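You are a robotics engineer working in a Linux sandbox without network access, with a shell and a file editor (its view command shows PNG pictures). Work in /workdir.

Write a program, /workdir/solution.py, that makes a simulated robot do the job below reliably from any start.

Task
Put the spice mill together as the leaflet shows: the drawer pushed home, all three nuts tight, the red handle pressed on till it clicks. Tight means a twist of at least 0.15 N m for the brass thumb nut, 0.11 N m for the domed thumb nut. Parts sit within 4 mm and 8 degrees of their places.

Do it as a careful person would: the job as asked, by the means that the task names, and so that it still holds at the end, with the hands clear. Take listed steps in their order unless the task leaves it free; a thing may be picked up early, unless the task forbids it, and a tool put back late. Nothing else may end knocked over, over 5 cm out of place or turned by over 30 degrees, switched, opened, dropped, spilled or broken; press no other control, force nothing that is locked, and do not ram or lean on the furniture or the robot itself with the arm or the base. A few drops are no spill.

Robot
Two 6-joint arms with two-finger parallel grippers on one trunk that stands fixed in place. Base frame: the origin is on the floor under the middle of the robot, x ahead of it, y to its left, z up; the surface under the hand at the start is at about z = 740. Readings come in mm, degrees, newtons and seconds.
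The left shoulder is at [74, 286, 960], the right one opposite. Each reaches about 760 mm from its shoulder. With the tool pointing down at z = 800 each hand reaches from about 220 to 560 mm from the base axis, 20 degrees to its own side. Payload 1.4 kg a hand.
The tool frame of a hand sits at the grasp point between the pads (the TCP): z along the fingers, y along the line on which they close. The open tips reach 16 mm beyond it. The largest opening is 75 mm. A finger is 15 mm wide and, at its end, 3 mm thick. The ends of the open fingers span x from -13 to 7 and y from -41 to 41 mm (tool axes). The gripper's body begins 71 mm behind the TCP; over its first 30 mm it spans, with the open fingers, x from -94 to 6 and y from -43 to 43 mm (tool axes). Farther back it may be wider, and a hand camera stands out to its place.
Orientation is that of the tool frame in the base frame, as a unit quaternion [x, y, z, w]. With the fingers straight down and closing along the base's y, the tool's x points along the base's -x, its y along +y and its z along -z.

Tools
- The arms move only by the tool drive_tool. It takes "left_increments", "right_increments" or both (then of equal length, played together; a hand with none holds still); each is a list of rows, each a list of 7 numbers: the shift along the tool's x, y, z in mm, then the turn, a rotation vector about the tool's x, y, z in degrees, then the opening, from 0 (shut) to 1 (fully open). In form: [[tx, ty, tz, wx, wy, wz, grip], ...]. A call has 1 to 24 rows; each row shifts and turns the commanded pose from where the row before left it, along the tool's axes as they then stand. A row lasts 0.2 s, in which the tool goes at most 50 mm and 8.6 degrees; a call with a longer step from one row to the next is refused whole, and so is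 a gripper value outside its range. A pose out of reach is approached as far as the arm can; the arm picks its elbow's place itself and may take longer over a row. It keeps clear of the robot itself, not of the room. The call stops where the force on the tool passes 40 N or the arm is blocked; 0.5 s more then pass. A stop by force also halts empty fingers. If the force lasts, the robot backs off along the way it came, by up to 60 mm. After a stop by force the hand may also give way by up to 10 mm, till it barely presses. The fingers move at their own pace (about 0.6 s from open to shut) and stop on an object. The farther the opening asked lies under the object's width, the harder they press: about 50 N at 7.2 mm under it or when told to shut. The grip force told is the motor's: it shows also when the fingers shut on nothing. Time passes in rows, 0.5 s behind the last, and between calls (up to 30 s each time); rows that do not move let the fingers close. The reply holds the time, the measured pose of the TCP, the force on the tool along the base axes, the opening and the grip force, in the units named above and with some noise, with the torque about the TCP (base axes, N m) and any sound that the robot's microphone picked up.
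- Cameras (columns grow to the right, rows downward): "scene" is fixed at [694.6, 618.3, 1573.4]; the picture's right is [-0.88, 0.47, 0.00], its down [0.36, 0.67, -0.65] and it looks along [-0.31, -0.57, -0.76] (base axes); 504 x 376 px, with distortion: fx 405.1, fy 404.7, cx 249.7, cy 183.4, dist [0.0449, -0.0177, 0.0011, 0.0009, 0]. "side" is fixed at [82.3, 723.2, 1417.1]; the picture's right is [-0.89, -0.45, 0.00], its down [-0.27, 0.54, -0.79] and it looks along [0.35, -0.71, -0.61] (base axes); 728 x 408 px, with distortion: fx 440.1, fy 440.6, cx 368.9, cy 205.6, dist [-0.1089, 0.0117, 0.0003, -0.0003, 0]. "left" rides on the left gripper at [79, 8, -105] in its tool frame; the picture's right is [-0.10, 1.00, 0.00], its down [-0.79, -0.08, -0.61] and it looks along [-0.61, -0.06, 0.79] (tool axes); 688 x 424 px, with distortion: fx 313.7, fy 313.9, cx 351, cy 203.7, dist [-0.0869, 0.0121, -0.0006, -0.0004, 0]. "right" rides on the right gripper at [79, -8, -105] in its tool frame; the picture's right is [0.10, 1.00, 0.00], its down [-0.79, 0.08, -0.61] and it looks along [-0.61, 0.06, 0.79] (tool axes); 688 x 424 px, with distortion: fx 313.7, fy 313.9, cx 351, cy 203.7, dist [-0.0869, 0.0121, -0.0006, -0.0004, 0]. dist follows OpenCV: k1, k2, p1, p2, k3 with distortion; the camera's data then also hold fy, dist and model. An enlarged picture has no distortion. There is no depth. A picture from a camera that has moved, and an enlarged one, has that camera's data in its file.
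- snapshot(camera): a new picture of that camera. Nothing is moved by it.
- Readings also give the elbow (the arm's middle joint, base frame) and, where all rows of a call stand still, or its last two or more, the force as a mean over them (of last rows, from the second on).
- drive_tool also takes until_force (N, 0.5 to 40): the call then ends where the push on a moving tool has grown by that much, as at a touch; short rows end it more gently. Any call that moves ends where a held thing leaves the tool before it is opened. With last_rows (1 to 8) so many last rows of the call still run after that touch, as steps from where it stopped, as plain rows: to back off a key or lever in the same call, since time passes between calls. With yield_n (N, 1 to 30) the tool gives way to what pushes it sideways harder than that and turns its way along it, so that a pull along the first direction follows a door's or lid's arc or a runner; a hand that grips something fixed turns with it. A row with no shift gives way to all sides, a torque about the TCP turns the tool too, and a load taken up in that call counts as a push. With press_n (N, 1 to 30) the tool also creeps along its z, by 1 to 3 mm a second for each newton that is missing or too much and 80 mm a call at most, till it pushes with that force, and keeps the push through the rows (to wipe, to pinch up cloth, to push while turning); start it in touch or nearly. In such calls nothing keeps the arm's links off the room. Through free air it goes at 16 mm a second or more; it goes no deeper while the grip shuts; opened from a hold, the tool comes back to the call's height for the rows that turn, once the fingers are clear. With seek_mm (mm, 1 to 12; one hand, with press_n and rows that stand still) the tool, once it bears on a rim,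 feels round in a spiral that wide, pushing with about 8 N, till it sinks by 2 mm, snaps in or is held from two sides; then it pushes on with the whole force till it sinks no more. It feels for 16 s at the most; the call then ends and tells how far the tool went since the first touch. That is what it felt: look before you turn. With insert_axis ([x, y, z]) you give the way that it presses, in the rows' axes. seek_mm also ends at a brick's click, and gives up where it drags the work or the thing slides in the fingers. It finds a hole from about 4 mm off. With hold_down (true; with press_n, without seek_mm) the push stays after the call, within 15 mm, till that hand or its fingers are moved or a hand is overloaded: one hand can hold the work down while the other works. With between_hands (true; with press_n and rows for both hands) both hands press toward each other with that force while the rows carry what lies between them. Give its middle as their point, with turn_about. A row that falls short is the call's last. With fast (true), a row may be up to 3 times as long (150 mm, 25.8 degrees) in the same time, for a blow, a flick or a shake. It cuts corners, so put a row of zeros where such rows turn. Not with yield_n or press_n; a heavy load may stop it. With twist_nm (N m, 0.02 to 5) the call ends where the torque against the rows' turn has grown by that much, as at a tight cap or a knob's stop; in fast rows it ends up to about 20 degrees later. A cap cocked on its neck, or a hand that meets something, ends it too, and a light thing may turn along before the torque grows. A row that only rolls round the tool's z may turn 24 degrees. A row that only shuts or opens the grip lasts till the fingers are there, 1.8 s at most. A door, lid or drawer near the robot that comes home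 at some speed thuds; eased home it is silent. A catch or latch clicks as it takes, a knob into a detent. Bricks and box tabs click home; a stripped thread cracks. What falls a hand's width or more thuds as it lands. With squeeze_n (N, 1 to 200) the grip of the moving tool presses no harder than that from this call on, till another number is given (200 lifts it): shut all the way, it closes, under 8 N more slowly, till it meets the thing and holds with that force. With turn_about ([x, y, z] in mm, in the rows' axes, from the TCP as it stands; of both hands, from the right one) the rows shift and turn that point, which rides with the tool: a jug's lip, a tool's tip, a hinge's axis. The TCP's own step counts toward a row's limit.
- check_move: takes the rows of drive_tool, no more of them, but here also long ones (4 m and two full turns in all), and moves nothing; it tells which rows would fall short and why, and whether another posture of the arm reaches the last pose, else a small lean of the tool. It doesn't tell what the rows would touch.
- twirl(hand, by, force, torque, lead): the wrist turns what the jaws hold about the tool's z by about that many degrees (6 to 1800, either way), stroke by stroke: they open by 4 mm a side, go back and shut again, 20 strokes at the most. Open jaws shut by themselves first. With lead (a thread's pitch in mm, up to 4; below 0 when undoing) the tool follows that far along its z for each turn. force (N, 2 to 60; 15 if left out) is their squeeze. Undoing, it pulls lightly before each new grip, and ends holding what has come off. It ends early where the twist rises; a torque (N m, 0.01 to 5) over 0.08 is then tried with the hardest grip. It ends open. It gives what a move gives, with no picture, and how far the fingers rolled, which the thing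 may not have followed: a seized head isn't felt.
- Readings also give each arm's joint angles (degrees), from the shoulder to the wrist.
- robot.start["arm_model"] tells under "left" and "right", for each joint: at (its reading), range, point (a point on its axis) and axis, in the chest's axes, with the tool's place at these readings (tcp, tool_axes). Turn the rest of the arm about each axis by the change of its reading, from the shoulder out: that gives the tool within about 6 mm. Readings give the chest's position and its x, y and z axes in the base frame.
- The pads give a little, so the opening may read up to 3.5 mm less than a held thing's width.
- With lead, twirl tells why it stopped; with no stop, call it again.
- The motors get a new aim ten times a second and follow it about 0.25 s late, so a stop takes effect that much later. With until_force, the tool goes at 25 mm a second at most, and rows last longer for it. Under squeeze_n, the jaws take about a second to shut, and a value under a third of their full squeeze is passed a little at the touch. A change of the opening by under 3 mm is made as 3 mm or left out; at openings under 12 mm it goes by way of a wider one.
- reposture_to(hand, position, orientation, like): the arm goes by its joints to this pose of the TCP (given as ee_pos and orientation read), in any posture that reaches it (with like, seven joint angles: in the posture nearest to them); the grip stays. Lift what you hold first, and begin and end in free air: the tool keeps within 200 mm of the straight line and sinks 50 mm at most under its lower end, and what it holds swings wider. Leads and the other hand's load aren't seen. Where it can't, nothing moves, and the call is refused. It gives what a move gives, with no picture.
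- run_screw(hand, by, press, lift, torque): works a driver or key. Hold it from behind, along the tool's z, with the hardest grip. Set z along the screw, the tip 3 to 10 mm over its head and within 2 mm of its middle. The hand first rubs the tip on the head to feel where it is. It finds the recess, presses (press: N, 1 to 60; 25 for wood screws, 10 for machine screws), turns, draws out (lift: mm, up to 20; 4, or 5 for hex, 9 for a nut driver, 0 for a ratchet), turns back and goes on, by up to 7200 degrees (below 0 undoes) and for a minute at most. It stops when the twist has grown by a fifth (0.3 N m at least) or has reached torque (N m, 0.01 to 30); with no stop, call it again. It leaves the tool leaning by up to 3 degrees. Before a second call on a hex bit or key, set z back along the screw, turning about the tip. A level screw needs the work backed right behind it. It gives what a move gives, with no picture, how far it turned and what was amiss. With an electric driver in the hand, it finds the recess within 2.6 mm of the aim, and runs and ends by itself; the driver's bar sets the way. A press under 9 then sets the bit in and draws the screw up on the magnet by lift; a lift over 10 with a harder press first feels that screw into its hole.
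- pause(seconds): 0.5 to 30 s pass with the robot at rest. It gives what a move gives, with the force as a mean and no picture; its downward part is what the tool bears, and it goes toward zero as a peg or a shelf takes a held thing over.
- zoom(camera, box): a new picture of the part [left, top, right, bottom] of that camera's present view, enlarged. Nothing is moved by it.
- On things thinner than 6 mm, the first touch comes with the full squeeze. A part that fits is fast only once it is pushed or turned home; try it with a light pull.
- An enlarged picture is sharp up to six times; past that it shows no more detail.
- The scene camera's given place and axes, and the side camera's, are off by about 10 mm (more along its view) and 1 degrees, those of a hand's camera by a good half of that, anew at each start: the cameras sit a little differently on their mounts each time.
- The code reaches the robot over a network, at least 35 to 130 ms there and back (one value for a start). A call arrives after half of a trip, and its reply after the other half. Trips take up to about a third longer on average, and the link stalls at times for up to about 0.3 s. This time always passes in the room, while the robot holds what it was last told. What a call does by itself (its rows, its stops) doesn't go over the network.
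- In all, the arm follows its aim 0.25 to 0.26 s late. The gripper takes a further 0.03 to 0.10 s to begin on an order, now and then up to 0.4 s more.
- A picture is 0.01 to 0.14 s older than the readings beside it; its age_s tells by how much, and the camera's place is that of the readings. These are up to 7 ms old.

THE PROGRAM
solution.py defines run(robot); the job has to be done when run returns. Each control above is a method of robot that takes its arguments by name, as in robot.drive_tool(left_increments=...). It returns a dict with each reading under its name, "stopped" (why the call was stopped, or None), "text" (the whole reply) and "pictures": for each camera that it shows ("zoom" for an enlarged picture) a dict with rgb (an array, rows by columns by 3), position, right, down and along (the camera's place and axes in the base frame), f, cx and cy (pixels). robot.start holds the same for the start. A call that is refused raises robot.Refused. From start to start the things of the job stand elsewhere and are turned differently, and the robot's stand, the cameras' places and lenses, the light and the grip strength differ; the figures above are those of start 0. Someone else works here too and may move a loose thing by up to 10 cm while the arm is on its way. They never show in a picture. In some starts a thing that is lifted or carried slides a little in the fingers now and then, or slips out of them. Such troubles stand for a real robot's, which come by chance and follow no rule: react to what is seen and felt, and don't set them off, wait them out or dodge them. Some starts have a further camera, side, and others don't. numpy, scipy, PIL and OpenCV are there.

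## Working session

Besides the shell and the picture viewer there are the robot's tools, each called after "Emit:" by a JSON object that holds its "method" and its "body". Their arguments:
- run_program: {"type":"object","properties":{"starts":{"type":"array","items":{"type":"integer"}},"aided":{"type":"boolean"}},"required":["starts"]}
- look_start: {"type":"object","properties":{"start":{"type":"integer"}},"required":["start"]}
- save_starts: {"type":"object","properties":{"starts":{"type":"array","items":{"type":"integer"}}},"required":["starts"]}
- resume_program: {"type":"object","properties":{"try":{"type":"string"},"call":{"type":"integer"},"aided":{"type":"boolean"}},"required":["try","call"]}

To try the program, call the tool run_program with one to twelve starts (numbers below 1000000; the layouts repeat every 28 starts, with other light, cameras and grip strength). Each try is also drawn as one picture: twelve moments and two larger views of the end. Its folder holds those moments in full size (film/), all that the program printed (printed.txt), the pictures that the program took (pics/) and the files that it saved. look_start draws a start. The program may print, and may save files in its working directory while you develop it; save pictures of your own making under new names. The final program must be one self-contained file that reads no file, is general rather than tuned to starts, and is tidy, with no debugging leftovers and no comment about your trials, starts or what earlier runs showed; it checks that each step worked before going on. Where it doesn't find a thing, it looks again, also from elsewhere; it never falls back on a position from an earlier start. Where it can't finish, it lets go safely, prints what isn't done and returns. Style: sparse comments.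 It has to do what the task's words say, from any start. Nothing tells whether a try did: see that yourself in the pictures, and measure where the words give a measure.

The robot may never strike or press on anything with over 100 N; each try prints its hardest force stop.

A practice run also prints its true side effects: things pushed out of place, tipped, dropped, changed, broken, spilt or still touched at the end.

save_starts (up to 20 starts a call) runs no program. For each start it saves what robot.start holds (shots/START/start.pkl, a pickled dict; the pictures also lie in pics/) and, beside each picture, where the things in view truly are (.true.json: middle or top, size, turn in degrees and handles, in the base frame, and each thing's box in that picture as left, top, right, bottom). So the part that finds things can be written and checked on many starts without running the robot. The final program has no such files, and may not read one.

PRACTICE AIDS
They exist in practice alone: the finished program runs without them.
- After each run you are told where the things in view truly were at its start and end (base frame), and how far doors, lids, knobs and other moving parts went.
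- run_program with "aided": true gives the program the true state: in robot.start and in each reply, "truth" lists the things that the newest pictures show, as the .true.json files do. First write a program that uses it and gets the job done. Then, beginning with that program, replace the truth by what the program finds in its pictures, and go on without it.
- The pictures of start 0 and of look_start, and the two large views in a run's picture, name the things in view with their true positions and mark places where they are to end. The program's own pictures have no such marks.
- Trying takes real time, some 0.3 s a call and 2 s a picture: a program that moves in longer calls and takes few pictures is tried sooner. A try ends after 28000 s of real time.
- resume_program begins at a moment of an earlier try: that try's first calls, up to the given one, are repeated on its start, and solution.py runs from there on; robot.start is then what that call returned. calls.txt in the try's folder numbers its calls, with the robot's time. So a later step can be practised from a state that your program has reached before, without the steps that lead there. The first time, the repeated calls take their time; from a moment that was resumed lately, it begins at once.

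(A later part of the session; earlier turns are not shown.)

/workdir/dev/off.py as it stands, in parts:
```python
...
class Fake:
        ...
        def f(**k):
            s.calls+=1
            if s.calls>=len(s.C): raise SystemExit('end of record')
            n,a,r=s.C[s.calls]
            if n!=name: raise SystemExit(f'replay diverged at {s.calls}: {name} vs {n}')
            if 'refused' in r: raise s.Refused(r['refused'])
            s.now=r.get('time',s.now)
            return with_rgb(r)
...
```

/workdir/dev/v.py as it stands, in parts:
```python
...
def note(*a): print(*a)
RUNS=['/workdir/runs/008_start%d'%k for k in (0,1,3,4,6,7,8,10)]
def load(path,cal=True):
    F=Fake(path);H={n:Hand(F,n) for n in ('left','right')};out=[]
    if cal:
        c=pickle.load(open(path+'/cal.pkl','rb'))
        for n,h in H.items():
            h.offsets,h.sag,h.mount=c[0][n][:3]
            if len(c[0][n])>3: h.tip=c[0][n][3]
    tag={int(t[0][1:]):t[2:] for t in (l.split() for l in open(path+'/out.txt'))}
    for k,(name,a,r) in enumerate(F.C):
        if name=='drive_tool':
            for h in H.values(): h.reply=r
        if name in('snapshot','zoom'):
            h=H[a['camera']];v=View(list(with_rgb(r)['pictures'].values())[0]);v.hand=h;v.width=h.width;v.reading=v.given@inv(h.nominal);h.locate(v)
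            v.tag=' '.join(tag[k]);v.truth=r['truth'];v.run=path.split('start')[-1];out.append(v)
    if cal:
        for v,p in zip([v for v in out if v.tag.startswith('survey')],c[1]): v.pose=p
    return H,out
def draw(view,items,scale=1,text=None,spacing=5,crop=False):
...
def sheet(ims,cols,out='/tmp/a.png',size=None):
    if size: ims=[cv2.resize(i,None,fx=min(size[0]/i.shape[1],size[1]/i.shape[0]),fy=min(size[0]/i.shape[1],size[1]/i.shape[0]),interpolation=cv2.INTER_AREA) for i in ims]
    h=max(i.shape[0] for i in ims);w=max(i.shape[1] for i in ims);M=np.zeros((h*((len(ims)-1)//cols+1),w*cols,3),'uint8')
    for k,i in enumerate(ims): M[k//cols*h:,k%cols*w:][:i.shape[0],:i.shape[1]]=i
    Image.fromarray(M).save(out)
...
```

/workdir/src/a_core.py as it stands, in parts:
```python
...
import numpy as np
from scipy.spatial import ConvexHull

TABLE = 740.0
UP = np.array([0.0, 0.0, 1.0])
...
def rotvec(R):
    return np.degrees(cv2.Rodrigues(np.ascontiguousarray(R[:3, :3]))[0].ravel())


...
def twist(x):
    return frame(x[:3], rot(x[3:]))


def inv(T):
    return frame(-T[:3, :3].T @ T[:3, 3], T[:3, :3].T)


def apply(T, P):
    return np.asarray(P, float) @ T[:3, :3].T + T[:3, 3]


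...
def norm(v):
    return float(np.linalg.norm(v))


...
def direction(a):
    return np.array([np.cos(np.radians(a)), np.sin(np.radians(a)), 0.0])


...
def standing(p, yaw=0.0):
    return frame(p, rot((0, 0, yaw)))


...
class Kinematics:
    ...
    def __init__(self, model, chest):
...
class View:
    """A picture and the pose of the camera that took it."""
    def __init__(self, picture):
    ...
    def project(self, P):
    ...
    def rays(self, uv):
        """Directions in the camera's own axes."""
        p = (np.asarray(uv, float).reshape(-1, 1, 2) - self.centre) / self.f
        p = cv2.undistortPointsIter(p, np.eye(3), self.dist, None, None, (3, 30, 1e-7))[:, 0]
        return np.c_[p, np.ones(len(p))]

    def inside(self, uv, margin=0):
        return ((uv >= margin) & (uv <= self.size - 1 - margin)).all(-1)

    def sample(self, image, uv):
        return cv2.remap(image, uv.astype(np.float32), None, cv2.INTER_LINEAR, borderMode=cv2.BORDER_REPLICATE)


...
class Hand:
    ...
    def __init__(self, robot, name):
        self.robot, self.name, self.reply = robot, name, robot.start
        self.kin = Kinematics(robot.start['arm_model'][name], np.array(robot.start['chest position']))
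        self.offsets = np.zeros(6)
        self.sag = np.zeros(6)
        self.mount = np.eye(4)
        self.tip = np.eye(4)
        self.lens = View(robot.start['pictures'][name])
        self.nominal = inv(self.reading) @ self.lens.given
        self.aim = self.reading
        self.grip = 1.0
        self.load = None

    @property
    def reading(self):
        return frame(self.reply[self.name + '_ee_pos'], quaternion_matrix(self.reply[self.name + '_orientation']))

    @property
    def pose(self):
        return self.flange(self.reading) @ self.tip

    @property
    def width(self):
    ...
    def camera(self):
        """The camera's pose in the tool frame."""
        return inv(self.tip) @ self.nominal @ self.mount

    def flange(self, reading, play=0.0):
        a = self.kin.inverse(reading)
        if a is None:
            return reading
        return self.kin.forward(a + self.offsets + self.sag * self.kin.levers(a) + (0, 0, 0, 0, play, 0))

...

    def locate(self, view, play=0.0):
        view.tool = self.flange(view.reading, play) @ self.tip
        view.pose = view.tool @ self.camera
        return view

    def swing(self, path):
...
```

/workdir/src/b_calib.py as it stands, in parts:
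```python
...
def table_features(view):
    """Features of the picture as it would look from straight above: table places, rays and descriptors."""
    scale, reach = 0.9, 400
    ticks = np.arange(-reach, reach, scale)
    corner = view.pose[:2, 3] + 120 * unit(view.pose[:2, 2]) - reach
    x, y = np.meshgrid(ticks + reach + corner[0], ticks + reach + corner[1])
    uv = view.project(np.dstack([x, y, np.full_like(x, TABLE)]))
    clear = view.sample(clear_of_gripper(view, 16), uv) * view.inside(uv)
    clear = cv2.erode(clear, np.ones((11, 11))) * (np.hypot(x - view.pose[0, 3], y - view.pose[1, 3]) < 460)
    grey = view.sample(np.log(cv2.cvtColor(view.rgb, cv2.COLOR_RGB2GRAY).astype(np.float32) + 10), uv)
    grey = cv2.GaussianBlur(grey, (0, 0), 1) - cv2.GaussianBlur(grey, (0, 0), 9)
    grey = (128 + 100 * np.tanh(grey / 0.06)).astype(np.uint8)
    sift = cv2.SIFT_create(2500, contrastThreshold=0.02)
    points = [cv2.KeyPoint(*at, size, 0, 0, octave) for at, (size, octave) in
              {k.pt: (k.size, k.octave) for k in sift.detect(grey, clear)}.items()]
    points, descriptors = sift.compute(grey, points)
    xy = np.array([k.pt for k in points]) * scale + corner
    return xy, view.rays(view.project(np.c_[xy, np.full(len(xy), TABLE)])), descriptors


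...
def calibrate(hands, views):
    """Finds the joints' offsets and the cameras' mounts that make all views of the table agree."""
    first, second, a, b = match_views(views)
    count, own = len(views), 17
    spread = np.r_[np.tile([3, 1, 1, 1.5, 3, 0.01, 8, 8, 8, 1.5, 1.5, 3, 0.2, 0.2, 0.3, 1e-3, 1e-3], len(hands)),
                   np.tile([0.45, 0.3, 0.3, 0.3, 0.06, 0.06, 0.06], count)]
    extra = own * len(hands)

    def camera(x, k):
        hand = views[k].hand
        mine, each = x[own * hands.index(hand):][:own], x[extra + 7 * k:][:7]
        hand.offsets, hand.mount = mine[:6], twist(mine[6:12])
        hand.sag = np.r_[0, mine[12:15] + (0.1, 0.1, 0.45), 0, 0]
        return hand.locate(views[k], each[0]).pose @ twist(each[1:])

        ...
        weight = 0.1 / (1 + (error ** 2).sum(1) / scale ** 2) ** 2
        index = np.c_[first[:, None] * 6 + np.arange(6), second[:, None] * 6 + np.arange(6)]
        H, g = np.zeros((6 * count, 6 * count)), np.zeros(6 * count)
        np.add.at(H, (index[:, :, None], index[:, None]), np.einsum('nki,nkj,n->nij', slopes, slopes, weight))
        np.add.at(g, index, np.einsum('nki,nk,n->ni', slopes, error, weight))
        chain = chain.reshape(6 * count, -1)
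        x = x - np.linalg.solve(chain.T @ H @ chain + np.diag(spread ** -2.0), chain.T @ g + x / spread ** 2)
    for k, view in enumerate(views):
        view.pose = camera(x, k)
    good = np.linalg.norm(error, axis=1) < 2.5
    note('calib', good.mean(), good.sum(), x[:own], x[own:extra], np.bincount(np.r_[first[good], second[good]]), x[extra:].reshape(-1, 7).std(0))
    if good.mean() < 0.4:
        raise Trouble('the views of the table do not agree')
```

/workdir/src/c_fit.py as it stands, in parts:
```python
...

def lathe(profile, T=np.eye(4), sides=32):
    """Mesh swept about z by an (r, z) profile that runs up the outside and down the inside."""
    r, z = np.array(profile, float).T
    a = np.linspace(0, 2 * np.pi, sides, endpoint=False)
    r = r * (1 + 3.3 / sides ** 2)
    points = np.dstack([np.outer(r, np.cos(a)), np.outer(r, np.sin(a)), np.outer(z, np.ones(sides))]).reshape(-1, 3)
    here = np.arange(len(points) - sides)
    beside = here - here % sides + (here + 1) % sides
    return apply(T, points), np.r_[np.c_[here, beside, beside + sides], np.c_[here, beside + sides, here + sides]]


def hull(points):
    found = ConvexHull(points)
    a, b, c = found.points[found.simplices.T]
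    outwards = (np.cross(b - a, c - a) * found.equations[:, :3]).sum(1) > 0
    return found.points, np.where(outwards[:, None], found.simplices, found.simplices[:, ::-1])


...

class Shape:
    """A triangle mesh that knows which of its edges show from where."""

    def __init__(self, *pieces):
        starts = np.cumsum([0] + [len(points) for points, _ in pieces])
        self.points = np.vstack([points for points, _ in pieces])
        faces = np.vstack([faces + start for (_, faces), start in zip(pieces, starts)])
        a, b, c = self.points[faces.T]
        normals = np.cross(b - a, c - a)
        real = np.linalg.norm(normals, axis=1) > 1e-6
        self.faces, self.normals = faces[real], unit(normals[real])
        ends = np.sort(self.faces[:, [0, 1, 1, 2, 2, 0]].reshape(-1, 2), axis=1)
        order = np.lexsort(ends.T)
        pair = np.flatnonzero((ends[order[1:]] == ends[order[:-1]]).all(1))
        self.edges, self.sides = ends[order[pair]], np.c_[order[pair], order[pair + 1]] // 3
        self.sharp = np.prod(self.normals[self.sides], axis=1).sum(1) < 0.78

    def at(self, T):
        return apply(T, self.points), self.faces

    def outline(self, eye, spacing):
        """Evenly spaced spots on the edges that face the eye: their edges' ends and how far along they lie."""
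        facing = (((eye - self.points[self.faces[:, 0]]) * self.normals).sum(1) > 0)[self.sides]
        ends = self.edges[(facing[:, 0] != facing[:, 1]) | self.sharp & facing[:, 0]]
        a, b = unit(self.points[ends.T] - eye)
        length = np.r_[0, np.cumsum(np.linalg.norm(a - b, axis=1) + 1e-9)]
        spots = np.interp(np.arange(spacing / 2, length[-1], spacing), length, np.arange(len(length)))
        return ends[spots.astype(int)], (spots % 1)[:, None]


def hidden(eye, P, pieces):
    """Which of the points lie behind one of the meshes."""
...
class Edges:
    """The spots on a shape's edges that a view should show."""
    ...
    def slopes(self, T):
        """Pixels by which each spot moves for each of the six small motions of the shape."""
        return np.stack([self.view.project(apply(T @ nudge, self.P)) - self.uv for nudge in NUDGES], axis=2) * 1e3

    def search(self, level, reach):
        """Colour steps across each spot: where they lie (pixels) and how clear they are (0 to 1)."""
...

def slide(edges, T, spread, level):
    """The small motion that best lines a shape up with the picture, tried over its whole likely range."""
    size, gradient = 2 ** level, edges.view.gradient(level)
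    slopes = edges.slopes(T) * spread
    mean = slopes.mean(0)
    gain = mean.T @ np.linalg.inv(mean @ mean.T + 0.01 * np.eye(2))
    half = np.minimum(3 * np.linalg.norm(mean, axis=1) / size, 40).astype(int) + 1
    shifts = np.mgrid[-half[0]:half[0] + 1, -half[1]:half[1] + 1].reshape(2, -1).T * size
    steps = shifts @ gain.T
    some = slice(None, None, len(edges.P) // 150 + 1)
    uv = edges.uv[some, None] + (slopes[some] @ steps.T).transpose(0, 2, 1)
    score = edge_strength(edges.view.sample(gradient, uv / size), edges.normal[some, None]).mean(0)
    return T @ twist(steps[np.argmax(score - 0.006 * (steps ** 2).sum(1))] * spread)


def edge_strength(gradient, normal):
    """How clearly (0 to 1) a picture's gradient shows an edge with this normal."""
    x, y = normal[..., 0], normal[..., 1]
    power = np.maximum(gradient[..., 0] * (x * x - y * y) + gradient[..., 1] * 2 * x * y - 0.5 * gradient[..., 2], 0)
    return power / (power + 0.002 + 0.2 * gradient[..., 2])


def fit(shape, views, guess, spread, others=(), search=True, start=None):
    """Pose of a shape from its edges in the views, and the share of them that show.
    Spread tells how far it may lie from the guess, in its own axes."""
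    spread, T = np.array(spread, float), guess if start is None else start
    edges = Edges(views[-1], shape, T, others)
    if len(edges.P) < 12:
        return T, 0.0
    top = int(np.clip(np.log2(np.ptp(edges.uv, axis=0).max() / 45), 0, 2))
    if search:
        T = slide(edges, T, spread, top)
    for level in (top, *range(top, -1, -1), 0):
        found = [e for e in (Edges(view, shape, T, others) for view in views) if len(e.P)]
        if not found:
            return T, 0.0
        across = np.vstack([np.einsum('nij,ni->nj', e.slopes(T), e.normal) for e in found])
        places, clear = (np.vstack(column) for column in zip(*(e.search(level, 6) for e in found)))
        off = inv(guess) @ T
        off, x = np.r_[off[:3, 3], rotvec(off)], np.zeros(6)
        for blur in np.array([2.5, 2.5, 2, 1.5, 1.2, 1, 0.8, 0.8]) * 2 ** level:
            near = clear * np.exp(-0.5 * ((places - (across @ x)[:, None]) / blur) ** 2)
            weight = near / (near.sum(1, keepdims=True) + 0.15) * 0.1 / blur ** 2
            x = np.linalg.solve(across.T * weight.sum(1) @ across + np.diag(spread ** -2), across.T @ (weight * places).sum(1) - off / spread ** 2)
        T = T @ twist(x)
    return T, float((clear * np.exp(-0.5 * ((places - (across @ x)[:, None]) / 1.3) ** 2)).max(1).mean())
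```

```bash
cd /workdir/dev; cat > meas.py <<'EOF'
from v import *
def measure(model,p0,sig,cases,rounds=(1,0,0,0),least=.3,verbose=True,fixed_search=False):
    """cases: dicts with view, guess, spread, optional arg/others. model(p,arg)->Shape. Returns params."""
    names=list(p0);p=np.array([p0[k] for k in names],float);pp=p.copy();s=np.array([sig.get(k,sig['*']) for k in names],float)
    mk=lambda p,c:model(dict(zip(names,p)),c.get('arg'))
    for r,level in enumerate(rounds):
        data=[];cache={}
        for c in cases:
            key=repr(c.get('arg'))
            if key not in cache: cache[key]=(mk(p,c),[mk(p+1e-3*e,c).points for e in np.eye(len(p))])
            sh,pert=cache[key]
            c['T'],c['score']=fit(sh,[c['view']],c['guess'],c['spread'],c.get('others',()),search='T' not in c,start=c.get('T'))
            if c['score']<least: continue
            T=c['T'];v=c['view'];e=Edges(v,sh,T,c.get('others',()))
            J=np.einsum('nij,ni->nj',e.slopes(T),e.normal)
            K=np.stack([((v.project(apply(T,q[e.ends[:,0]]*(1-e.share)+q[e.ends[:,1]]*e.share))-e.uv)*e.normal).sum(1)*1e3 for q in pert],1)
            off=inv(c['guess'])@T
            data.append([c,J,K,*e.search(level,6),np.r_[off[:3,3],rotvec(off)],np.zeros(6)])
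        dp=np.zeros(len(p))
        for blur in np.array([3,3,2.5,2,1.5,1.2,1,1,.8,.8])*2**level:
            H=np.diag(s**-2.);g=-(p-pp)/s**2;back=[]
            for c,J,K,pl,cl,off,x in data:
                near=cl*np.exp(-.5*((pl-(J@x+K@dp)[:,None])/blur)**2);w=near/(near.sum(1,keepdims=True)+.15)*.1/blur**2
                sp=np.array(c['spread'],float);W=w.sum(1);t=(w*pl).sum(1)
                A=np.linalg.inv(J.T*W@J+np.diag(sp**-2));B=J.T*W@K;b=J.T@t-off/sp**2
                H=H+K.T*W@K-B.T@A@B;g=g+K.T@t-B.T@A@b;back.append((A,B,b))
            dp=np.linalg.solve(H,g)
            for d,(A,B,b) in zip(data,back): d[-1]=A@(b-B@dp)
        for d in data: d[0]['T']=d[0]['T']@twist(d[-1])
        p=p+dp
        if verbose: print('round',r,'used',len(data),'of',len(cases),'score %.3f'%np.mean([c['score'] for c in cases]))
    print(', '.join('%s=%.2f(%.2f)'%t for t in zip(names,p,np.sqrt(np.diag(np.linalg.inv(H))))))
    return dict(zip(names,p))
def offs(c):
    o=inv(c['guess'])@c['T'];return np.r_[o[:3,3],rotvec(o)]
EOF
cat > m_finger.py <<'EOF'
from meas import *
def model(p,w):
    g=type('g',(),p)
    # sections: z, front x, back x, inner y, outer y, back x of outer face
    S=[(16,g.f0,g.b0,0,g.o0,g.c0),(g.z1,g.f1,g.b1,g.i1,g.o1,g.c1),(-45,g.f2,g.b2,g.i2,g.o2,g.c2)]
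    sec=lambda z,f,b,i,o,c:[(f,i,z),(b,i,z),(f,o,z),(c,o,z)]
    out=[]
    for s in (1,-1):
        for a,b in zip(S,S[1:]):
            out.append(hull((np.array(sec(*a)+sec(*b))+(0,w/2,0))*(1,s,1)))
    return Shape(*out)
p0=dict(f0=7,b0=-7,o0=2.3,c0=-5,z1=-12,f1=8,b1=-29,i1=.8,o1=7.2,c1=-5,f2=8,b2=-53,i2=2.5,o2=27,c2=-5)
cases=[]
for r in RUNS:
    H,V=load(r,False)
    for v in V:
        if v.tag.startswith('fingers') and v.width>10:
            v.pose=inv(v.reading)@v.given
            cases.append(dict(view=v,guess=np.eye(4),spread=(5,3,6,.7,.7,.7),arg=round(v.width,1)))
p=measure(model,p0,{'*':3,'c0':.01,'c1':.01,'c2':.01},cases,rounds=(2,1,1,0,0),least=.15)
for c in cases: print(c['view'].run,c['view'].hand.name,c['arg'],offs(c),'%.2f'%c['score'])
sheet([draw(c['view'],[(model(p,c['arg']),c['T'])]) for c in cases[:2]+cases[18:20]],2)
EOF
time python3 m_finger.py
```

```text
round 0 used 32 of 32 score 0.359
round 1 used 32 of 32 score 0.464
round 2 used 32 of 32 score 0.475
round 3 used 32 of 32 score 0.469
round 4 used 32 of 32 score 0.480
f0=5.06(0.54), b0=-6.76(0.58), o0=3.29(0.06), c0=-5.00(0.01), z1=-5.31(0.15), f1=5.71(0.54), b1=-23.64(0.56), i1=0.05(0.04), o1=4.84(0.07), c1=-5.00(0.01), f2=5.25(0.55), b2=-68.06(0.81), i2=4.56(0.06), o2=21.60(0.11), c2=-5.00(0.01)
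0 right 74.9 [-4.07 -0.92  8.38 -0.2  -0.04 -0.03] 0.51
0 right 29.7 [-4.01 -0.91  8.14 -0.2  -0.13  0.11] 0.51
0 left 74.9 [-6.08  3.46  2.05  0.11 -0.07 -0.42] 0.52
0 left 29.4 [-5.51  3.48  1.13  0.03 -0.01 -0.37] 0.49
1 right 75.1 [-2.49 -3.46  5.71 -0.1   0.35 -0.1 ] 0.51
1 right 29.7 [-2.37 -3.48  5.46 -0.15  0.14 -0.1 ] 0.51
1 left 75.1 [ 0.45 -3.47 -4.14 -0.06 -0.08  0.07] 0.31
1 left 30.0 [-7.89 -0.39  8.54  0.07 -0.54  0.23] 0.50
3 right 75.1 [ 3.96 -3.01  3.23  0.5   0.68 -0.2 ] 0.46
3 right 29.6 [ 3.65 -2.94  3.82  0.55  0.49 -0.12] 0.44
3 left 75.1 [-2.44 -0.66 -4.65 -0.39  0.37  0.18] 0.50
3 left 29.9 [-2.19 -0.7  -5.14 -0.39 -0.01 -0.02] 0.51
4 right 75.1 [-6.83 -0.65  7.13  0.53  0.57  0.01] 0.49
4 right 30.4 [-6.55 -0.65  6.56  0.58  0.41  0.11] 0.50
4 left 75.1 [-3.85 -3.95  8.34  0.12  0.2   0.27] 0.47
4 left 29.6 [-3.77 -3.89  7.98  0.29  0.05  0.24] 0.49
6 right 75.0 [-2.18 -0.24  0.48 -0.25  0.49 -0.06] 0.50
6 right 30.3 [-2.36 -0.24  0.73 -0.24  0.4  -0.04] 0.50
6 left 75.0 [  3.78  -1.59 -10.41  -0.38   0.33  -0.29] 0.48
6 left 30.4 [  3.97  -1.58 -10.93  -0.27   0.09  -0.42] 0.53
7 right 75.0 [ 0.14 -0.59 -5.14 -0.04 -0.01 -0.33] 0.48
7 right 30.0 [ 0.43 -0.61 -5.64 -0.01 -0.34 -0.23] 0.50
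7 left 75.0 [-3.6  -5.22  1.57 -0.27 -0.02  0.15] 0.49
7 left 29.5 [-3.34 -5.26  1.13 -0.13 -0.05 -0.1 ] 0.51
8 right 75.0 [-0.07  5.33 -1.93 -0.14  0.09  0.63] 0.40
8 right 30.1 [-0.14  5.33 -2.01 -0.26 -0.14  0.71] 0.47
8 left 75.0 [ 0.    8.32 -3.19  0.22 -0.06 -0.48] 0.50
8 left 30.0 [ 0.12  8.26 -3.4   0.08 -0.13 -0.53] 0.46
10 right 75.0 [ 5.61 -2.37 -0.92  0.08 -0.    0.28] 0.42
10 right 30.2 [ 6.05 -2.43 -1.83  0.07 -0.33  0.25] 0.46
10 left 75.0 [-3.1   0.04 -3.59 -0.09 -0.13  0.23] 0.46
10 left 29.9 [-3.14  0.1  -3.61  0.03 -0.36  0.28] 0.49
real	0m27.798s
user	0m27.750s
sys	0m1.571s
```

View /tmp/a.png

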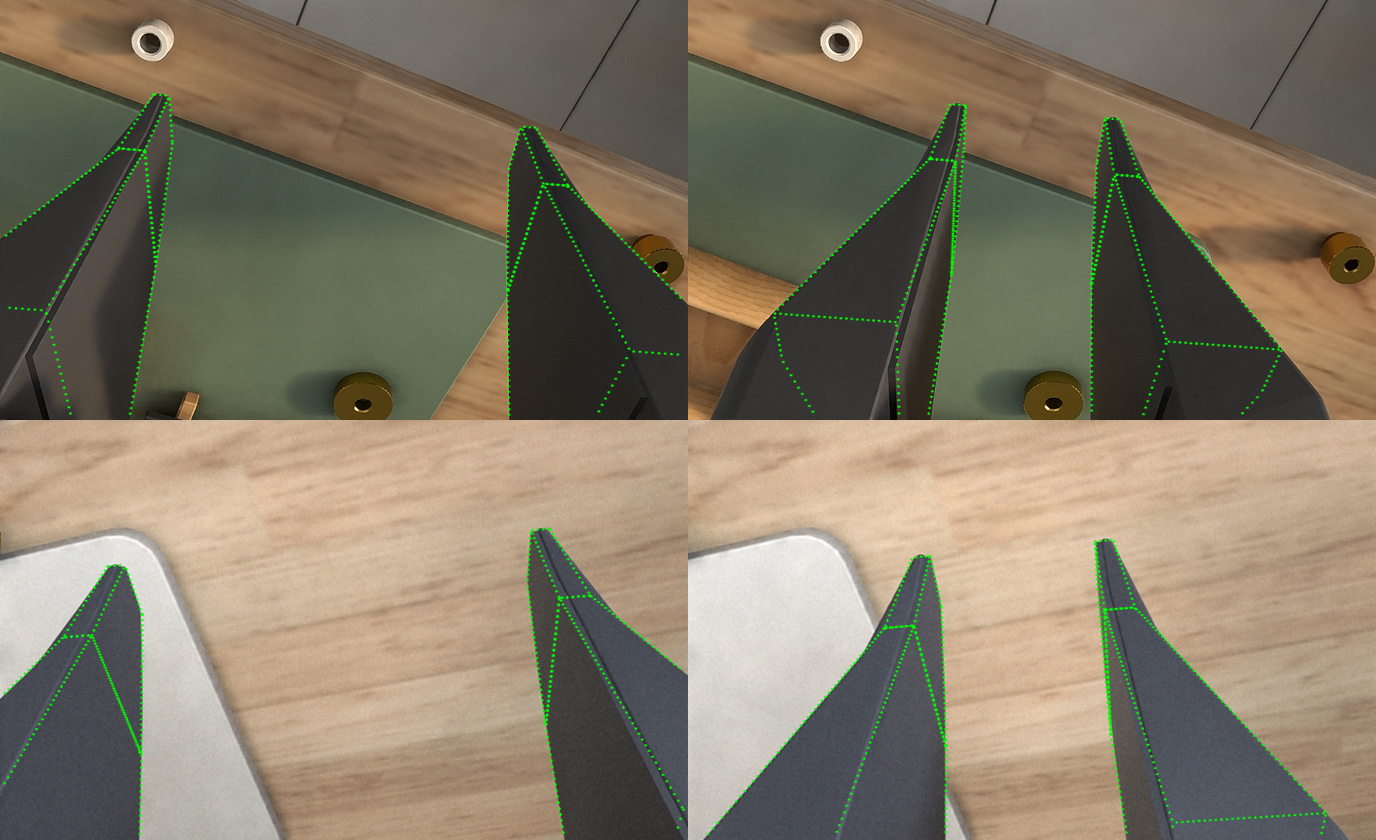

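```bash
cd /workdir; python3 - <<'EOF'
p='src/c_fit.py';s=open(p).read()
a=s.index('def lathe');b=s.index('class Shape')
s=s[:a]+'''def loft(rings, T=np.eye(4)):
    """Mesh through anticlockwise rings of points that run up the outside and down the inside."""
    count, sides = np.shape(rings)[:2]
    here = np.arange(count * sides)
    beside = here - here % sides + (here + 1) % sides
    faces = np.r_[np.c_[here, beside, beside + sides], np.c_[here, beside + sides, here + sides]]
    return apply(T, np.reshape(rings, (-1, 3))), faces % len(here)


def solid(rings, T=np.eye(4)):
    ends = [np.broadcast_to(np.mean(ring, axis=0), np.shape(ring)) for ring in (rings[0], rings[-1])]
    return loft([ends[0], *rings, ends[1]], T)


def lathe(profile, T=np.eye(4), sides=28):
    """Round mesh with the given (radius, height) profile."""
    circle = np.array([direction(360 * k / sides) for k in range(sides)]) * (1 + 3.3 / sides ** 2)
    return loft([circle * r + UP * z for r, z in profile], T)


def block(x, y, z, corner=0.0, bevel=0.0, T=np.eye(4)):
    """Box with rounded upright edges and bevelled level ones."""
    def ring(height, inset):
        return [(x[i] + (1 - 2 * i) * corner, y[j] + (1 - 2 * j) * corner, height) + (corner - inset) * direction(90 * k + a)
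                for k, (i, j) in enumerate(((1, 1), (0, 1), (0, 0), (1, 0))) for a in ((0, 30, 60, 90) if corner else (0,))]
    levels = [(z[0], bevel), (z[0] + bevel, 0), (z[1] - bevel, 0), (z[1], bevel)] if bevel else [(z[0], 0), (z[1], 0)]
    return solid([ring(*level) for level in levels], T)


'''+s[b:]
s=s.replace("def __init__(self, *pieces):","def __init__(self, *pieces, crease=38):").replace("sum(1) < 0.78","sum(1) < np.cos(np.radians(crease))")
a=s.index('def slide');b=s.index('def edge_strength')
s=s[:a]+'''def slide(edges, T, spread, level):
    """The pose that best lines a shape up with the picture, sought by trial over its whole likely range."""
    gradient, some = edges.view.gradient(level), slice(None, None, len(edges.P) // 120 + 1)
    uv, normal = edges.uv[some, None] / 2 ** level, edges.normal[some, None].astype(np.float32)
    slopes = edges.slopes(T)[some] * spread / 2 ** level
    jitter = np.linalg.cholesky(np.linalg.inv(np.einsum('nij,nik->jk', slopes, slopes) / len(uv) + 4 * np.eye(6))).T
    random = np.random.default_rng(0)
    steps = random.normal(size=(4000, 6)) * random.uniform(0.5, 1.5, (4000, 1))
    for size in (2.0, 1.2, 0.7, 0.0):
        score = edge_strength(edges.view.sample(gradient, uv + (slopes @ steps.T).transpose(0, 2, 1)), normal).mean(0)
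        best = steps[np.argsort(0.004 * (steps ** 2).sum(1) - score)[:40]]
        steps = np.r_[best, np.repeat(best, 25, axis=0) + size * random.normal(size=(1000, 6)) @ jitter]
    return T @ twist(best[0] * spread)


'''+s[b:]
s=s.replace("/ 45), 0, 2))","/ 45), 0, 3))")
open(p,'w').write(s)
p='src/a_core.py';s=open(p).read();s=s.replace("from scipy.spatial import ConvexHull\n","");open(p,'w').write(s)
p='dev/m_finger.py';s=open(p).read()
a=s.index('    # sections');b=s.index('cases=[]')
s=s[:a]+'''    S=[(16,g.f0,g.b0,0,g.o0),(g.z1,g.f1,g.b1,g.i1,g.o1),(-30,g.f2,g.b2,g.i2,g.o2),(g.z3,g.f3,g.b3,g.i3,g.o3),(-70,g.f3,-90,g.i3,g.o4)]
    rings=np.array([[(f,i,z),(f,o,z),((f+b)/2,o,z),(b,i+2,z),(b,i,z)] for z,f,b,i,o in S[::-1]])+(0,w/2,0)
    return Shape(solid(rings),solid(rings[:,::-1]*(1,-1,1)),crease=180)
p0=dict(f0=5,b0=-7,o0=2.8,z1=-5,f1=5.7,b1=-23.6,i1=.3,o1=5.5,f2=5.5,b2=-45,i2=1.5,o2=15.5,z3=-48,f3=5.5,b3=-62,i3=2.5,o3=23,o4=23)
'''+s[b:]
s=s.replace("{'*':3,'c0':.01,'c1':.01,'c2':.01}","{'*':3,'f1':.5,'f2':.5,'f3':.5,'i1':.3,'i2':.5,'i3':.5}").replace("(2,1,1,0,0)","(1,1,1,0,0)")
s=s.replace("for c in cases: print(c['view'].run,c['view'].hand.name,c['arg'],offs(c),'%.2f'%c['score'])","O=np.array([offs(c) for c in cases]);print(O.mean(0),O.std(0));D=O[::2]-O[1::2];print(D.mean(0),D.std(0),np.array([c['score'] for c in cases]))")
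s=s.replace("sheet([","H,V=load(RUNS[0],False);W=[V[3],V[13+3]]\nfor v in W: v.pose=inv(v.reading)@v.given\nsheet([draw(v,[(model(p,75),cases[k]['T'])]) for v,k in zip(W,(0,2))]+[").replace("cases[:2]+cases[18:20]","cases[18:20]")
open(p,'w').write(s)
EOF
cd dev; time python3 m_finger.py
```

```text
round 0 used 32 of 32 score 0.755
round 1 used 32 of 32 score 0.863
round 2 used 32 of 32 score 0.888
round 3 used 32 of 32 score 0.893
round 4 used 32 of 32 score 0.899
f0=5.43(0.43), b0=-7.01(0.46), o0=2.84(0.06), z1=-10.37(0.39), f1=5.22(0.33), b1=-29.13(0.61), i1=0.58(0.07), o1=7.64(0.14), f2=5.41(0.33), b2=-47.51(0.95), i2=2.20(0.16), o2=15.61(0.39), z3=-50.11(0.54), f3=5.58(0.39), b3=-62.00(3.00), i3=2.50(0.50), o3=23.86(0.32), o4=24.59(0.42)
[-2.2  -0.36  1.    0.    0.05  0.05] [3.84 3.34 5.67 0.28 0.31 0.29]
[ 0.05 -0.01  0.07 -0.03 -0.01 -0.04] [0.22 0.04 0.36 0.06 0.05 0.06] [0.92 0.9  0.85 0.82 0.92 0.91 0.94 0.9  0.88 0.84 0.93 0.91 0.89 0.9  0.91 0.9  0.91 0.88 0.92 0.93 0.9  0.89 0.92 0.9  0.9  0.86 0.91 0.91 0.91 0.89 0.92 0.92]
real	0m27.716s
user	0m28.554s
sys	0m1.631s
```

View /tmp/a.png

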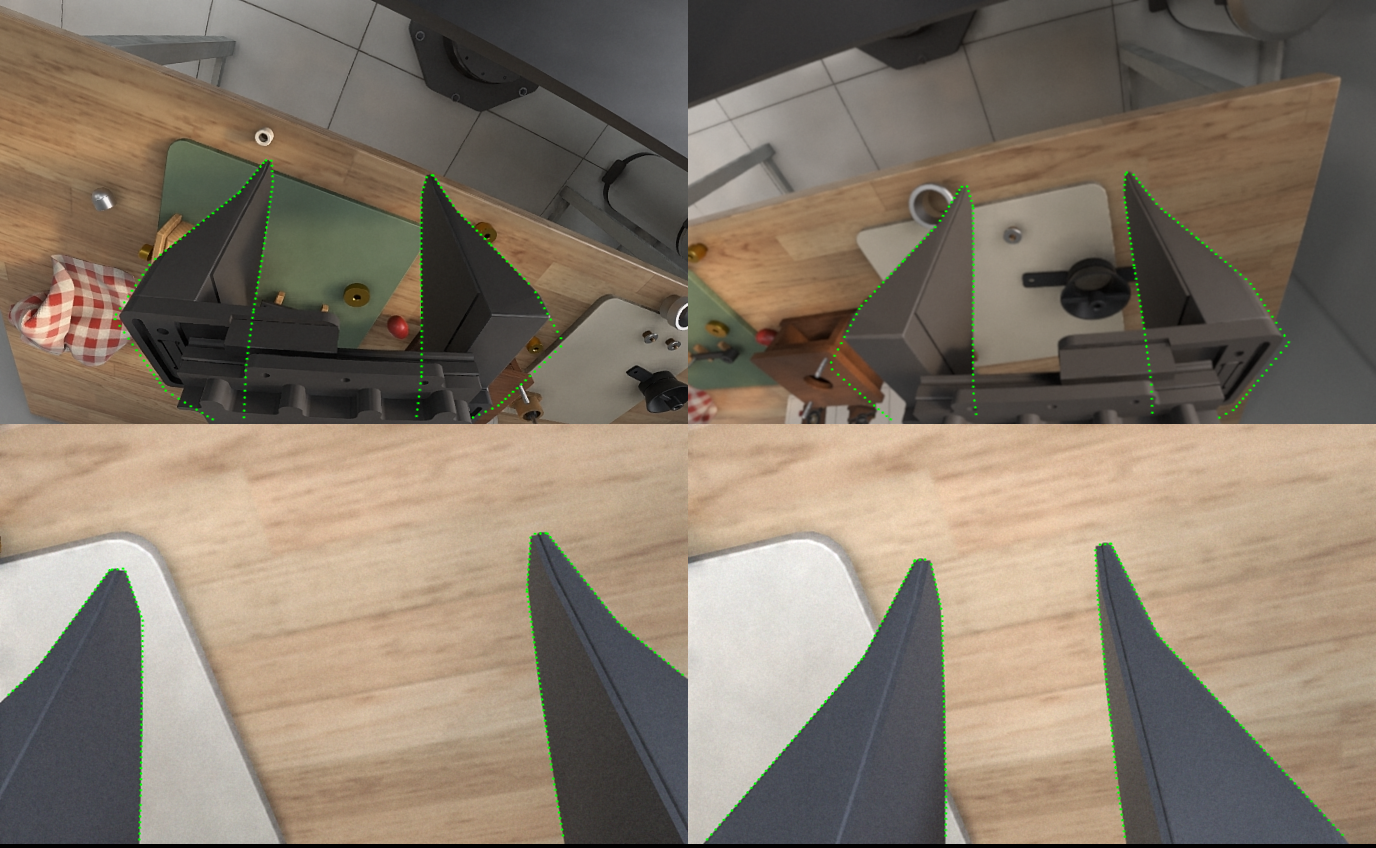

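```bash
cd /workdir; cat > src/d_shapes.py <<'EOF'


# ---------------------------------------------------------------- the gripper and the parts

def finger_pair(width):
    sections = ((-70, -90, 2.5, 24.0), (-50.1, -61.4, 2.5, 23.86), (-30, -46.9, 2.2, 15.61), (-10.4, -28.5, 0.58, 7.64), (16, -6.4, 0, 2.84))
    rings = np.array([[(6, inner, z), (6, outer, z), (3 + back / 2, outer, z), (back, inner + 2, z), (back, inner, z)]
                      for z, back, inner, outer in sections]) + (0, width / 2, 0)
    return solid(rings), solid(rings[:, ::-1] * (1, -1, 1))


def gripper(width):
    return Shape(*finger_pair(width), block((-94, 7), (-45, 45), (-100, -59)))
EOF
python3 - <<'EOF'
p='src/a_core.py';s=open(p).read()
s=s.replace("""        self.mount = np.eye(4)
""","")
s=s.replace("        self.nominal = inv(self.reading) @ self.lens.given\n","        self.camera = self.nominal = inv(self.reading) @ self.lens.given\n")
a=s.index("    @property\n    def camera");b=s.index("    def flange")
s=s[:a]+s[b:]
s=s.replace("""        view.pose = view.tool @ self.camera
""","""        view.pose = view.tool @ self.camera
        view.blocks = [gripper(view.width).at(view.tool)]
""")
s=s.replace("""    def sample(self, image, uv):""","""    def clear(self, margin):
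        \"\"\"Mask of the pixels that lie at least so far from the gripper.\"\"\"
        uv = np.mgrid[:self.size[1]:4, :self.size[0]:4][::-1].transpose(1, 2, 0) + 1.5
        covered = hidden(self.pose[:3, 3], apply(self.pose, 400 * self.rays(uv)), self.blocks).reshape(uv.shape[:2])
        return cv2.erode(cv2.resize(np.uint8(~covered), self.size), np.ones((2 * margin + 1,) * 2))

    def sample(self, image, uv):""")
open(p,'w').write(s)
p='src/b_calib.py';s=open(p).read()
s=s.replace("clear_of_gripper(view, 16)","view.clear(8)")
s=s.replace("    count, own = len(views), 17\n","    count, own = len(views), 15\n")
s=s.replace("[3, 1, 1, 1.5, 3, 0.01, 8, 8, 8, 1.5, 1.5, 3, 0.2, 0.2, 0.3, 1e-3, 1e-3]","[2, 1, 1, 1.5, 2.5, 3, 1, 0.5, 1, 0.15, 0.15, 0.01, 0.2, 0.2, 0.2]")
s=s.replace("""        hand.offsets, hand.mount = mine[:6], twist(mine[6:12])
        hand.sag = np.r_[0, mine[12:15] + (0.1, 0.1, 0.45), 0, 0]
        return hand.locate(views[k], each[0]).pose @ twist(each[1:])""","""        hand.offsets, hand.tip = mine[:6], twist(mine[6:12])
        hand.sag = np.r_[0, mine[12:] + (0.3, 0.12, 0.5), 0, 0]
        return hand.flange(views[k].reading, each[0]) @ hand.tip @ hand.camera @ twist(each[1:])""")
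s=s.replace("""        view.pose = camera(x, k)
""","""        view.hand.locate(view, camera(x, k))
""")
s=s.replace("Finds the joints' offsets and the cameras' mounts that make","Finds the joints' offsets and sag that make")
s=s.replace("note('calib', good.mean(), good.sum(), x[:own], x[own:extra], np.bincount(np.r_[first[good], second[good]]), x[extra:].reshape(-1, 7).std(0))","note('calib', round(good.mean(), 2), good.sum(), x[:extra].reshape(2, -1), x[extra:].reshape(-1, 7).std(0))")
s+='''

def find_mount(hand, view):
    """Finds where the camera sits from a picture of the open fingers. Tells whether they showed."""
    view.pose, view.blocks = hand.nominal, []
    fingers, seen = fit(Shape(*finger_pair(view.width), crease=180), [view], np.eye(4), (5, 4, 6, 0.4, 0.4, 0.4))
    hand.camera = inv(fingers) @ hand.nominal
    return seen > 0.6
'''
open(p,'w').write(s)
p='src/a_core.py';s=open(p).read()
a=s.index("    def locate(");b=s.index("        view.blocks = [gripper")
s=s[:a]+'''    def locate(self, view, pose=None):
        view.pose = self.flange(view.reading) @ self.tip @ self.camera if pose is None else pose
        view.tool = view.pose @ inv(self.camera)
'''+s[b:]
open(p,'w').write(s)
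p='dev/v.py';s=open(p).read()
s=s.replace("""            h.offsets,h.sag,h.mount=c[0][n][:3]
            if len(c[0][n])>3: h.tip=c[0][n][3]""","            h.offsets,h.sag,h.tip,h.camera=c[0][n]").replace("v.pose=p","v.hand.locate(v,p)")
open(p,'w').write(s)
EOF
cd dev; cat > t3.py <<'EOF'
from v import *
for k in sys.argv[1:]:
    p='/workdir/runs/008_start'+k;H,V=load(p,False);t=time.time()
    for v in V:
        if v.tag.startswith('fingers') and v.width>70: assert find_mount(v.hand,v)
    S=[v.hand.locate(v) for v in V if v.tag.startswith('survey')]
    calibrate(list(H.values()),S)
    pickle.dump(({n:(h.offsets,h.sag,h.tip,h.camera) for n,h in H.items()},[v.pose for v in S]),open(p+'/cal.pkl','wb'))
EOF
export OMP_NUM_THREADS=1 OPENBLAS_NUM_THREADS=1; time (python3 t3.py 0 1 3 4 > /tmp/o1 & python3 t3.py 6 7 8 10 > /tmp/o2; wait); cat /tmp/o1 /tmp/o2
```

```text
calib 0.84 3225 [[-1.41 -0.65  0.62 -2.08 -0.13 -2.95  0.37  0.9  -0.66 -0.16  0.07 -0.    0.11 -0.03  0.08]
 [-0.35 -0.19  0.04  1.59  2.59 -5.44 -0.15  0.02 -1.16  0.07  0.01 -0.    0.12 -0.    0.04]] [0.27 0.12 0.19 0.13 0.05 0.03 0.03]
calib 0.88 3235 [[-2.5  -0.26 -0.02 -0.57 -2.46 -0.24 -0.47  0.41 -0.76 -0.19  0.   -0.    0.05  0.04  0.11]
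 [-1.76 -0.1   0.7   3.34  0.09  3.39  0.3  -0.33 -0.63  0.13 -0.12  0.    0.1   0.08  0.17]] [0.18 0.08 0.16 0.07 0.04 0.03 0.03]
calib 0.74 1773 [[-0.74 -0.55  0.18 -1.76 -0.97  2.65  0.17  0.64 -0.45 -0.05 -0.13 -0.    0.11  0.06  0.09]
 [ 0.25 -0.47 -0.19 -0.61  1.37 -0.71 -0.23 -0.   -0.54 -0.02 -0.17 -0.   -0.04  0.02 -0.04]] [0.21 0.09 0.16 0.08 0.04 0.02 0.03]
calib 0.79 2350 [[-0.05 -0.7   1.03 -0.61  1.2   2.63 -0.61 -0.04 -0.05 -0.12 -0.22  0.    0.37  0.08  0.13]
 [ 0.07 -0.45  0.63  0.2   1.05  1.14 -0.13  0.57 -0.25 -0.04 -0.22 -0.    0.23  0.11  0.2 ]] [0.25 0.07 0.2  0.08 0.05 0.02 0.03]
calib 0.79 2463 [[-0.7  -0.22  0.45 -0.14  1.49 -0.82 -1.11  0.42 -0.04 -0.13 -0.29 -0.    0.25  0.12  0.13]
 [-2.2  -0.31  0.9   2.42 -1.45  1.64 -0.32 -0.77 -0.58  0.11 -0.25  0.    0.17  0.06  0.12]] [0.23 0.08 0.19 0.1  0.05 0.03 0.02]
calib 0.87 3181 [[-1.86 -0.58  0.61 -1.99 -0.35 -0.25 -0.93  0.13 -0.13 -0.06 -0.17 -0.    0.3   0.05  0.16]
 [-2.76 -0.44  0.89  1.85 -2.12  2.54  0.04 -0.25 -0.27  0.1   0.03  0.    0.23  0.1   0.19]] [0.11 0.07 0.14 0.08 0.03 0.02 0.04]
calib 0.86 3074 [[ 0.3  -0.21  0.38  0.59 -0.07  0.97 -0.4   0.44 -0.44  0.21 -0.06 -0.    0.03  0.1   0.26]
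 [ 0.73 -0.21  0.16 -0.04  0.85 -0.39 -0.79  0.18 -0.76  0.02 -0.17 -0.    0.1   0.06  0.05]] [0.23 0.09 0.19 0.13 0.04 0.03 0.05]
calib 0.89 3968 [[-0.31 -0.18  0.3  -0.6   2.77 -3.17 -1.02  0.66  0.04 -0.26 -0.06 -0.    0.36  0.18  0.26]
 [-1.   -0.11  0.42  2.18  1.41 -1.25 -0.81 -0.02 -0.43 -0.16 -0.16 -0.    0.13  0.07  0.1 ]] [0.25 0.09 0.25 0.12 0.06 0.03 0.04]
real	1m36.995s
user	3m3.270s
sys	0m5.798s
```

```bash
cd /workdir/dev; cat > prep.py <<'EOF'
from v import *
A=[]
for r in RUNS:
    H,V=load(r)
    for v in V:
        if v.tag.startswith('close'):
            name=' '.join(v.tag.split()[1:-2]);t=[t for t in v.truth if t['name']==name]
            if not t: continue
            t=min(t,key=lambda t:norm(v.project(t['centre'])-v.size/2))
            v.hand=v.hand.name;v.name=name;v.t=t;del v.truth;A.append(v)
for n in set(v.name for v in A): pickle.dump([v.__dict__ for v in A if v.name==n],open('/tmp/close_%s.pkl'%n.split()[-1 if 'thumb' not in n else 0],'wb'))
EOF
python3 prep.py; cat >> meas.py <<'EOF'
def close(n):
    out=[]
    for d in pickle.load(open('/tmp/close_%s.pkl'%n,'rb')):
        v=View.__new__(View);v.__dict__=d;out.append(v)
    return out
def G(p): return type('g',(),p)
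def report(cases,model,p,pick,size=(520,400),cols=3,out='/tmp/a.png'):
    ok=[c for c in cases if c['score']>.3];O=np.array([offs(c) for c in ok]);print(' off mean',O.mean(0),'std',O.std(0),'scores',np.array([c['score'] for c in cases]))
    return [draw(c['view'],[(model(p,None),c['T'])],2,crop=True,spacing=8) for c in [cases[k] for k in pick]]
EOF
cat > m_round.py <<'EOF'
from meas import *
M={
'brass':(lambda g:[(3.3,0),(g.rn,0),(g.rn,g.zn),(g.r,g.zn),(g.r,g.h),(g.c,g.h),(g.i,g.h-g.d)],dict(rn=7.5,zn=6,r=11.2,h=20,c=4.2,i=3.4,d=.8)),
'wheel':(lambda g:[(g.i,0),(g.r,0),(g.r,g.h),(g.c,g.h),(g.i,g.h-g.d)],dict(r=16.8,h=9,c=5.1,i=4.4,d=.7)),
'spacer':(lambda g:[(g.i,0),(g.r-g.e,0),(g.r,g.e),(g.r,g.h-g.e),(g.r-g.e,g.h),(g.c,g.h),(g.i,g.h-g.d)],dict(r=8,h=12,c=5.1,i=4.4,d=.7,e=.5)),
'washer':(lambda g:[(g.i,0),(g.r-g.e,0),(g.r,g.e),(g.r,g.h-g.e),(g.r-g.e,g.h),(g.c,g.h),(g.i,g.h-.4)],dict(r=10.5,h=3,c=4.3,i=3.9,e=.5)),
'burr':(lambda g:[(g.i,0),(g.rn,0),(g.rn,g.zn),(g.r,g.zn),(g.r,g.h-g.e),(g.r-g.e,g.h),(g.c,g.h),(g.i,g.zi)],dict(rn=19.5,zn=13,r=24.5,h=28,e=.8,c=19,i=15,zi=12)),
}
ims=[]
for n in sys.argv[1:]:
    f,p0=M[n];model=lambda p,a:Shape(lathe(f(G(p)),sides=40));print(n)
    cases=[dict(view=v,guess=standing(np.array(v.t['centre'])-UP*p0['h']/2),spread=(2.5,2.5,1,.5,.5,.01)) for v in close(n) if v.t['tilt']<3]
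    p=measure(model,p0,{'*':1.5,'d':.3,'e':.3,'h':.3},cases,rounds=(1,1,0,0),verbose=False,least=.2)
    ims+=report(cases,model,p,(2,7,-1))
sheet(ims,3,size=(450,380))
EOF
export OMP_NUM_THREADS=1; time python3 m_round.py brass wheel spacer washer burr
```

```text
brass
rn=7.81(0.13), zn=6.90(0.19), r=11.13(0.02), h=20.00(0.17), c=4.18(0.03), i=3.37(0.07), d=1.22(0.19)
 off mean [-3.52 -5.43  0.12  0.1   0.19 -0.  ] std [4.79 4.41 0.99 0.18 0.12 0.  ] scores [0.76 0.26 0.77 0.14 0.1  0.08 0.79 0.63 0.75 0.69 0.74 0.01 0.74 0.77 0.68 0.14 0.04 0.   0.01 0.7  0.65 0.64]
wheel
r=16.75(0.03), h=9.05(0.07), c=5.31(0.04), i=5.08(0.06), d=0.65(0.23)
 off mean [-1.19 -4.93  0.42 -0.07  0.21  0.  ] std [5.09 5.24 1.47 0.34 0.16 0.  ] scores [0.09 0.07 0.8  0.1  0.06 0.8  0.66 0.8  0.74 0.09 0.08 0.06 0.06 0.04 0.06 0.73 0.82 0.54 0.07 0.06 0.05]
spacer
r=8.04(0.02), h=11.00(0.07), c=4.45(0.02), i=4.56(0.05), d=0.77(0.29), e=-0.01(0.02)
 off mean [-0.24 -0.36 -0.01  0.13  0.06  0.  ] std [3.52 2.36 0.75 0.09 0.1  0.  ] scores [0.09 0.35 0.27 0.01 0.01 0.07 0.77 0.73 0.71 0.93 0.91 0.91 0.01 0.04 0.   0.08 0.05 0.09 0.75 0.73 0.67]
washer
r=10.00(0.02), h=3.56(0.05), c=4.14(0.02), i=3.64(0.02), e=0.00(0.01)
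 off mean [-0.39 -5.   -0.01  0.06  0.05 -0.  ] std [4.04 4.94 0.54 0.13 0.12 0.  ] scores [0.72 0.72 0.54 0.61 0.71 0.2  0.74 0.8  0.67 0.73 0.69 0.73 0.74 0.76 0.19 0.64 0.77 0.19 0.74 0.74 0.66 0.61 0.67 0.18]
burr
rn=19.65(0.07), zn=15.46(0.10), r=24.52(0.03), h=27.51(0.09), e=1.01(0.02), c=18.95(0.03), i=14.54(0.06), zi=14.46(0.44)
 off mean [-1.56 -6.19  0.48 -0.09  0.25 -0.  ] std [4.55 5.96 1.1  0.25 0.16 0.  ] scores [0.76 0.78 0.7  0.75 0.79 0.76 0.85 0.73 0.77 0.75 0.77 0.75 0.76 0.72 0.78 0.74 0.81 0.16 0.67 0.69]
real	0m37.045s
user	0m38.393s
sys	0m2.358s
```

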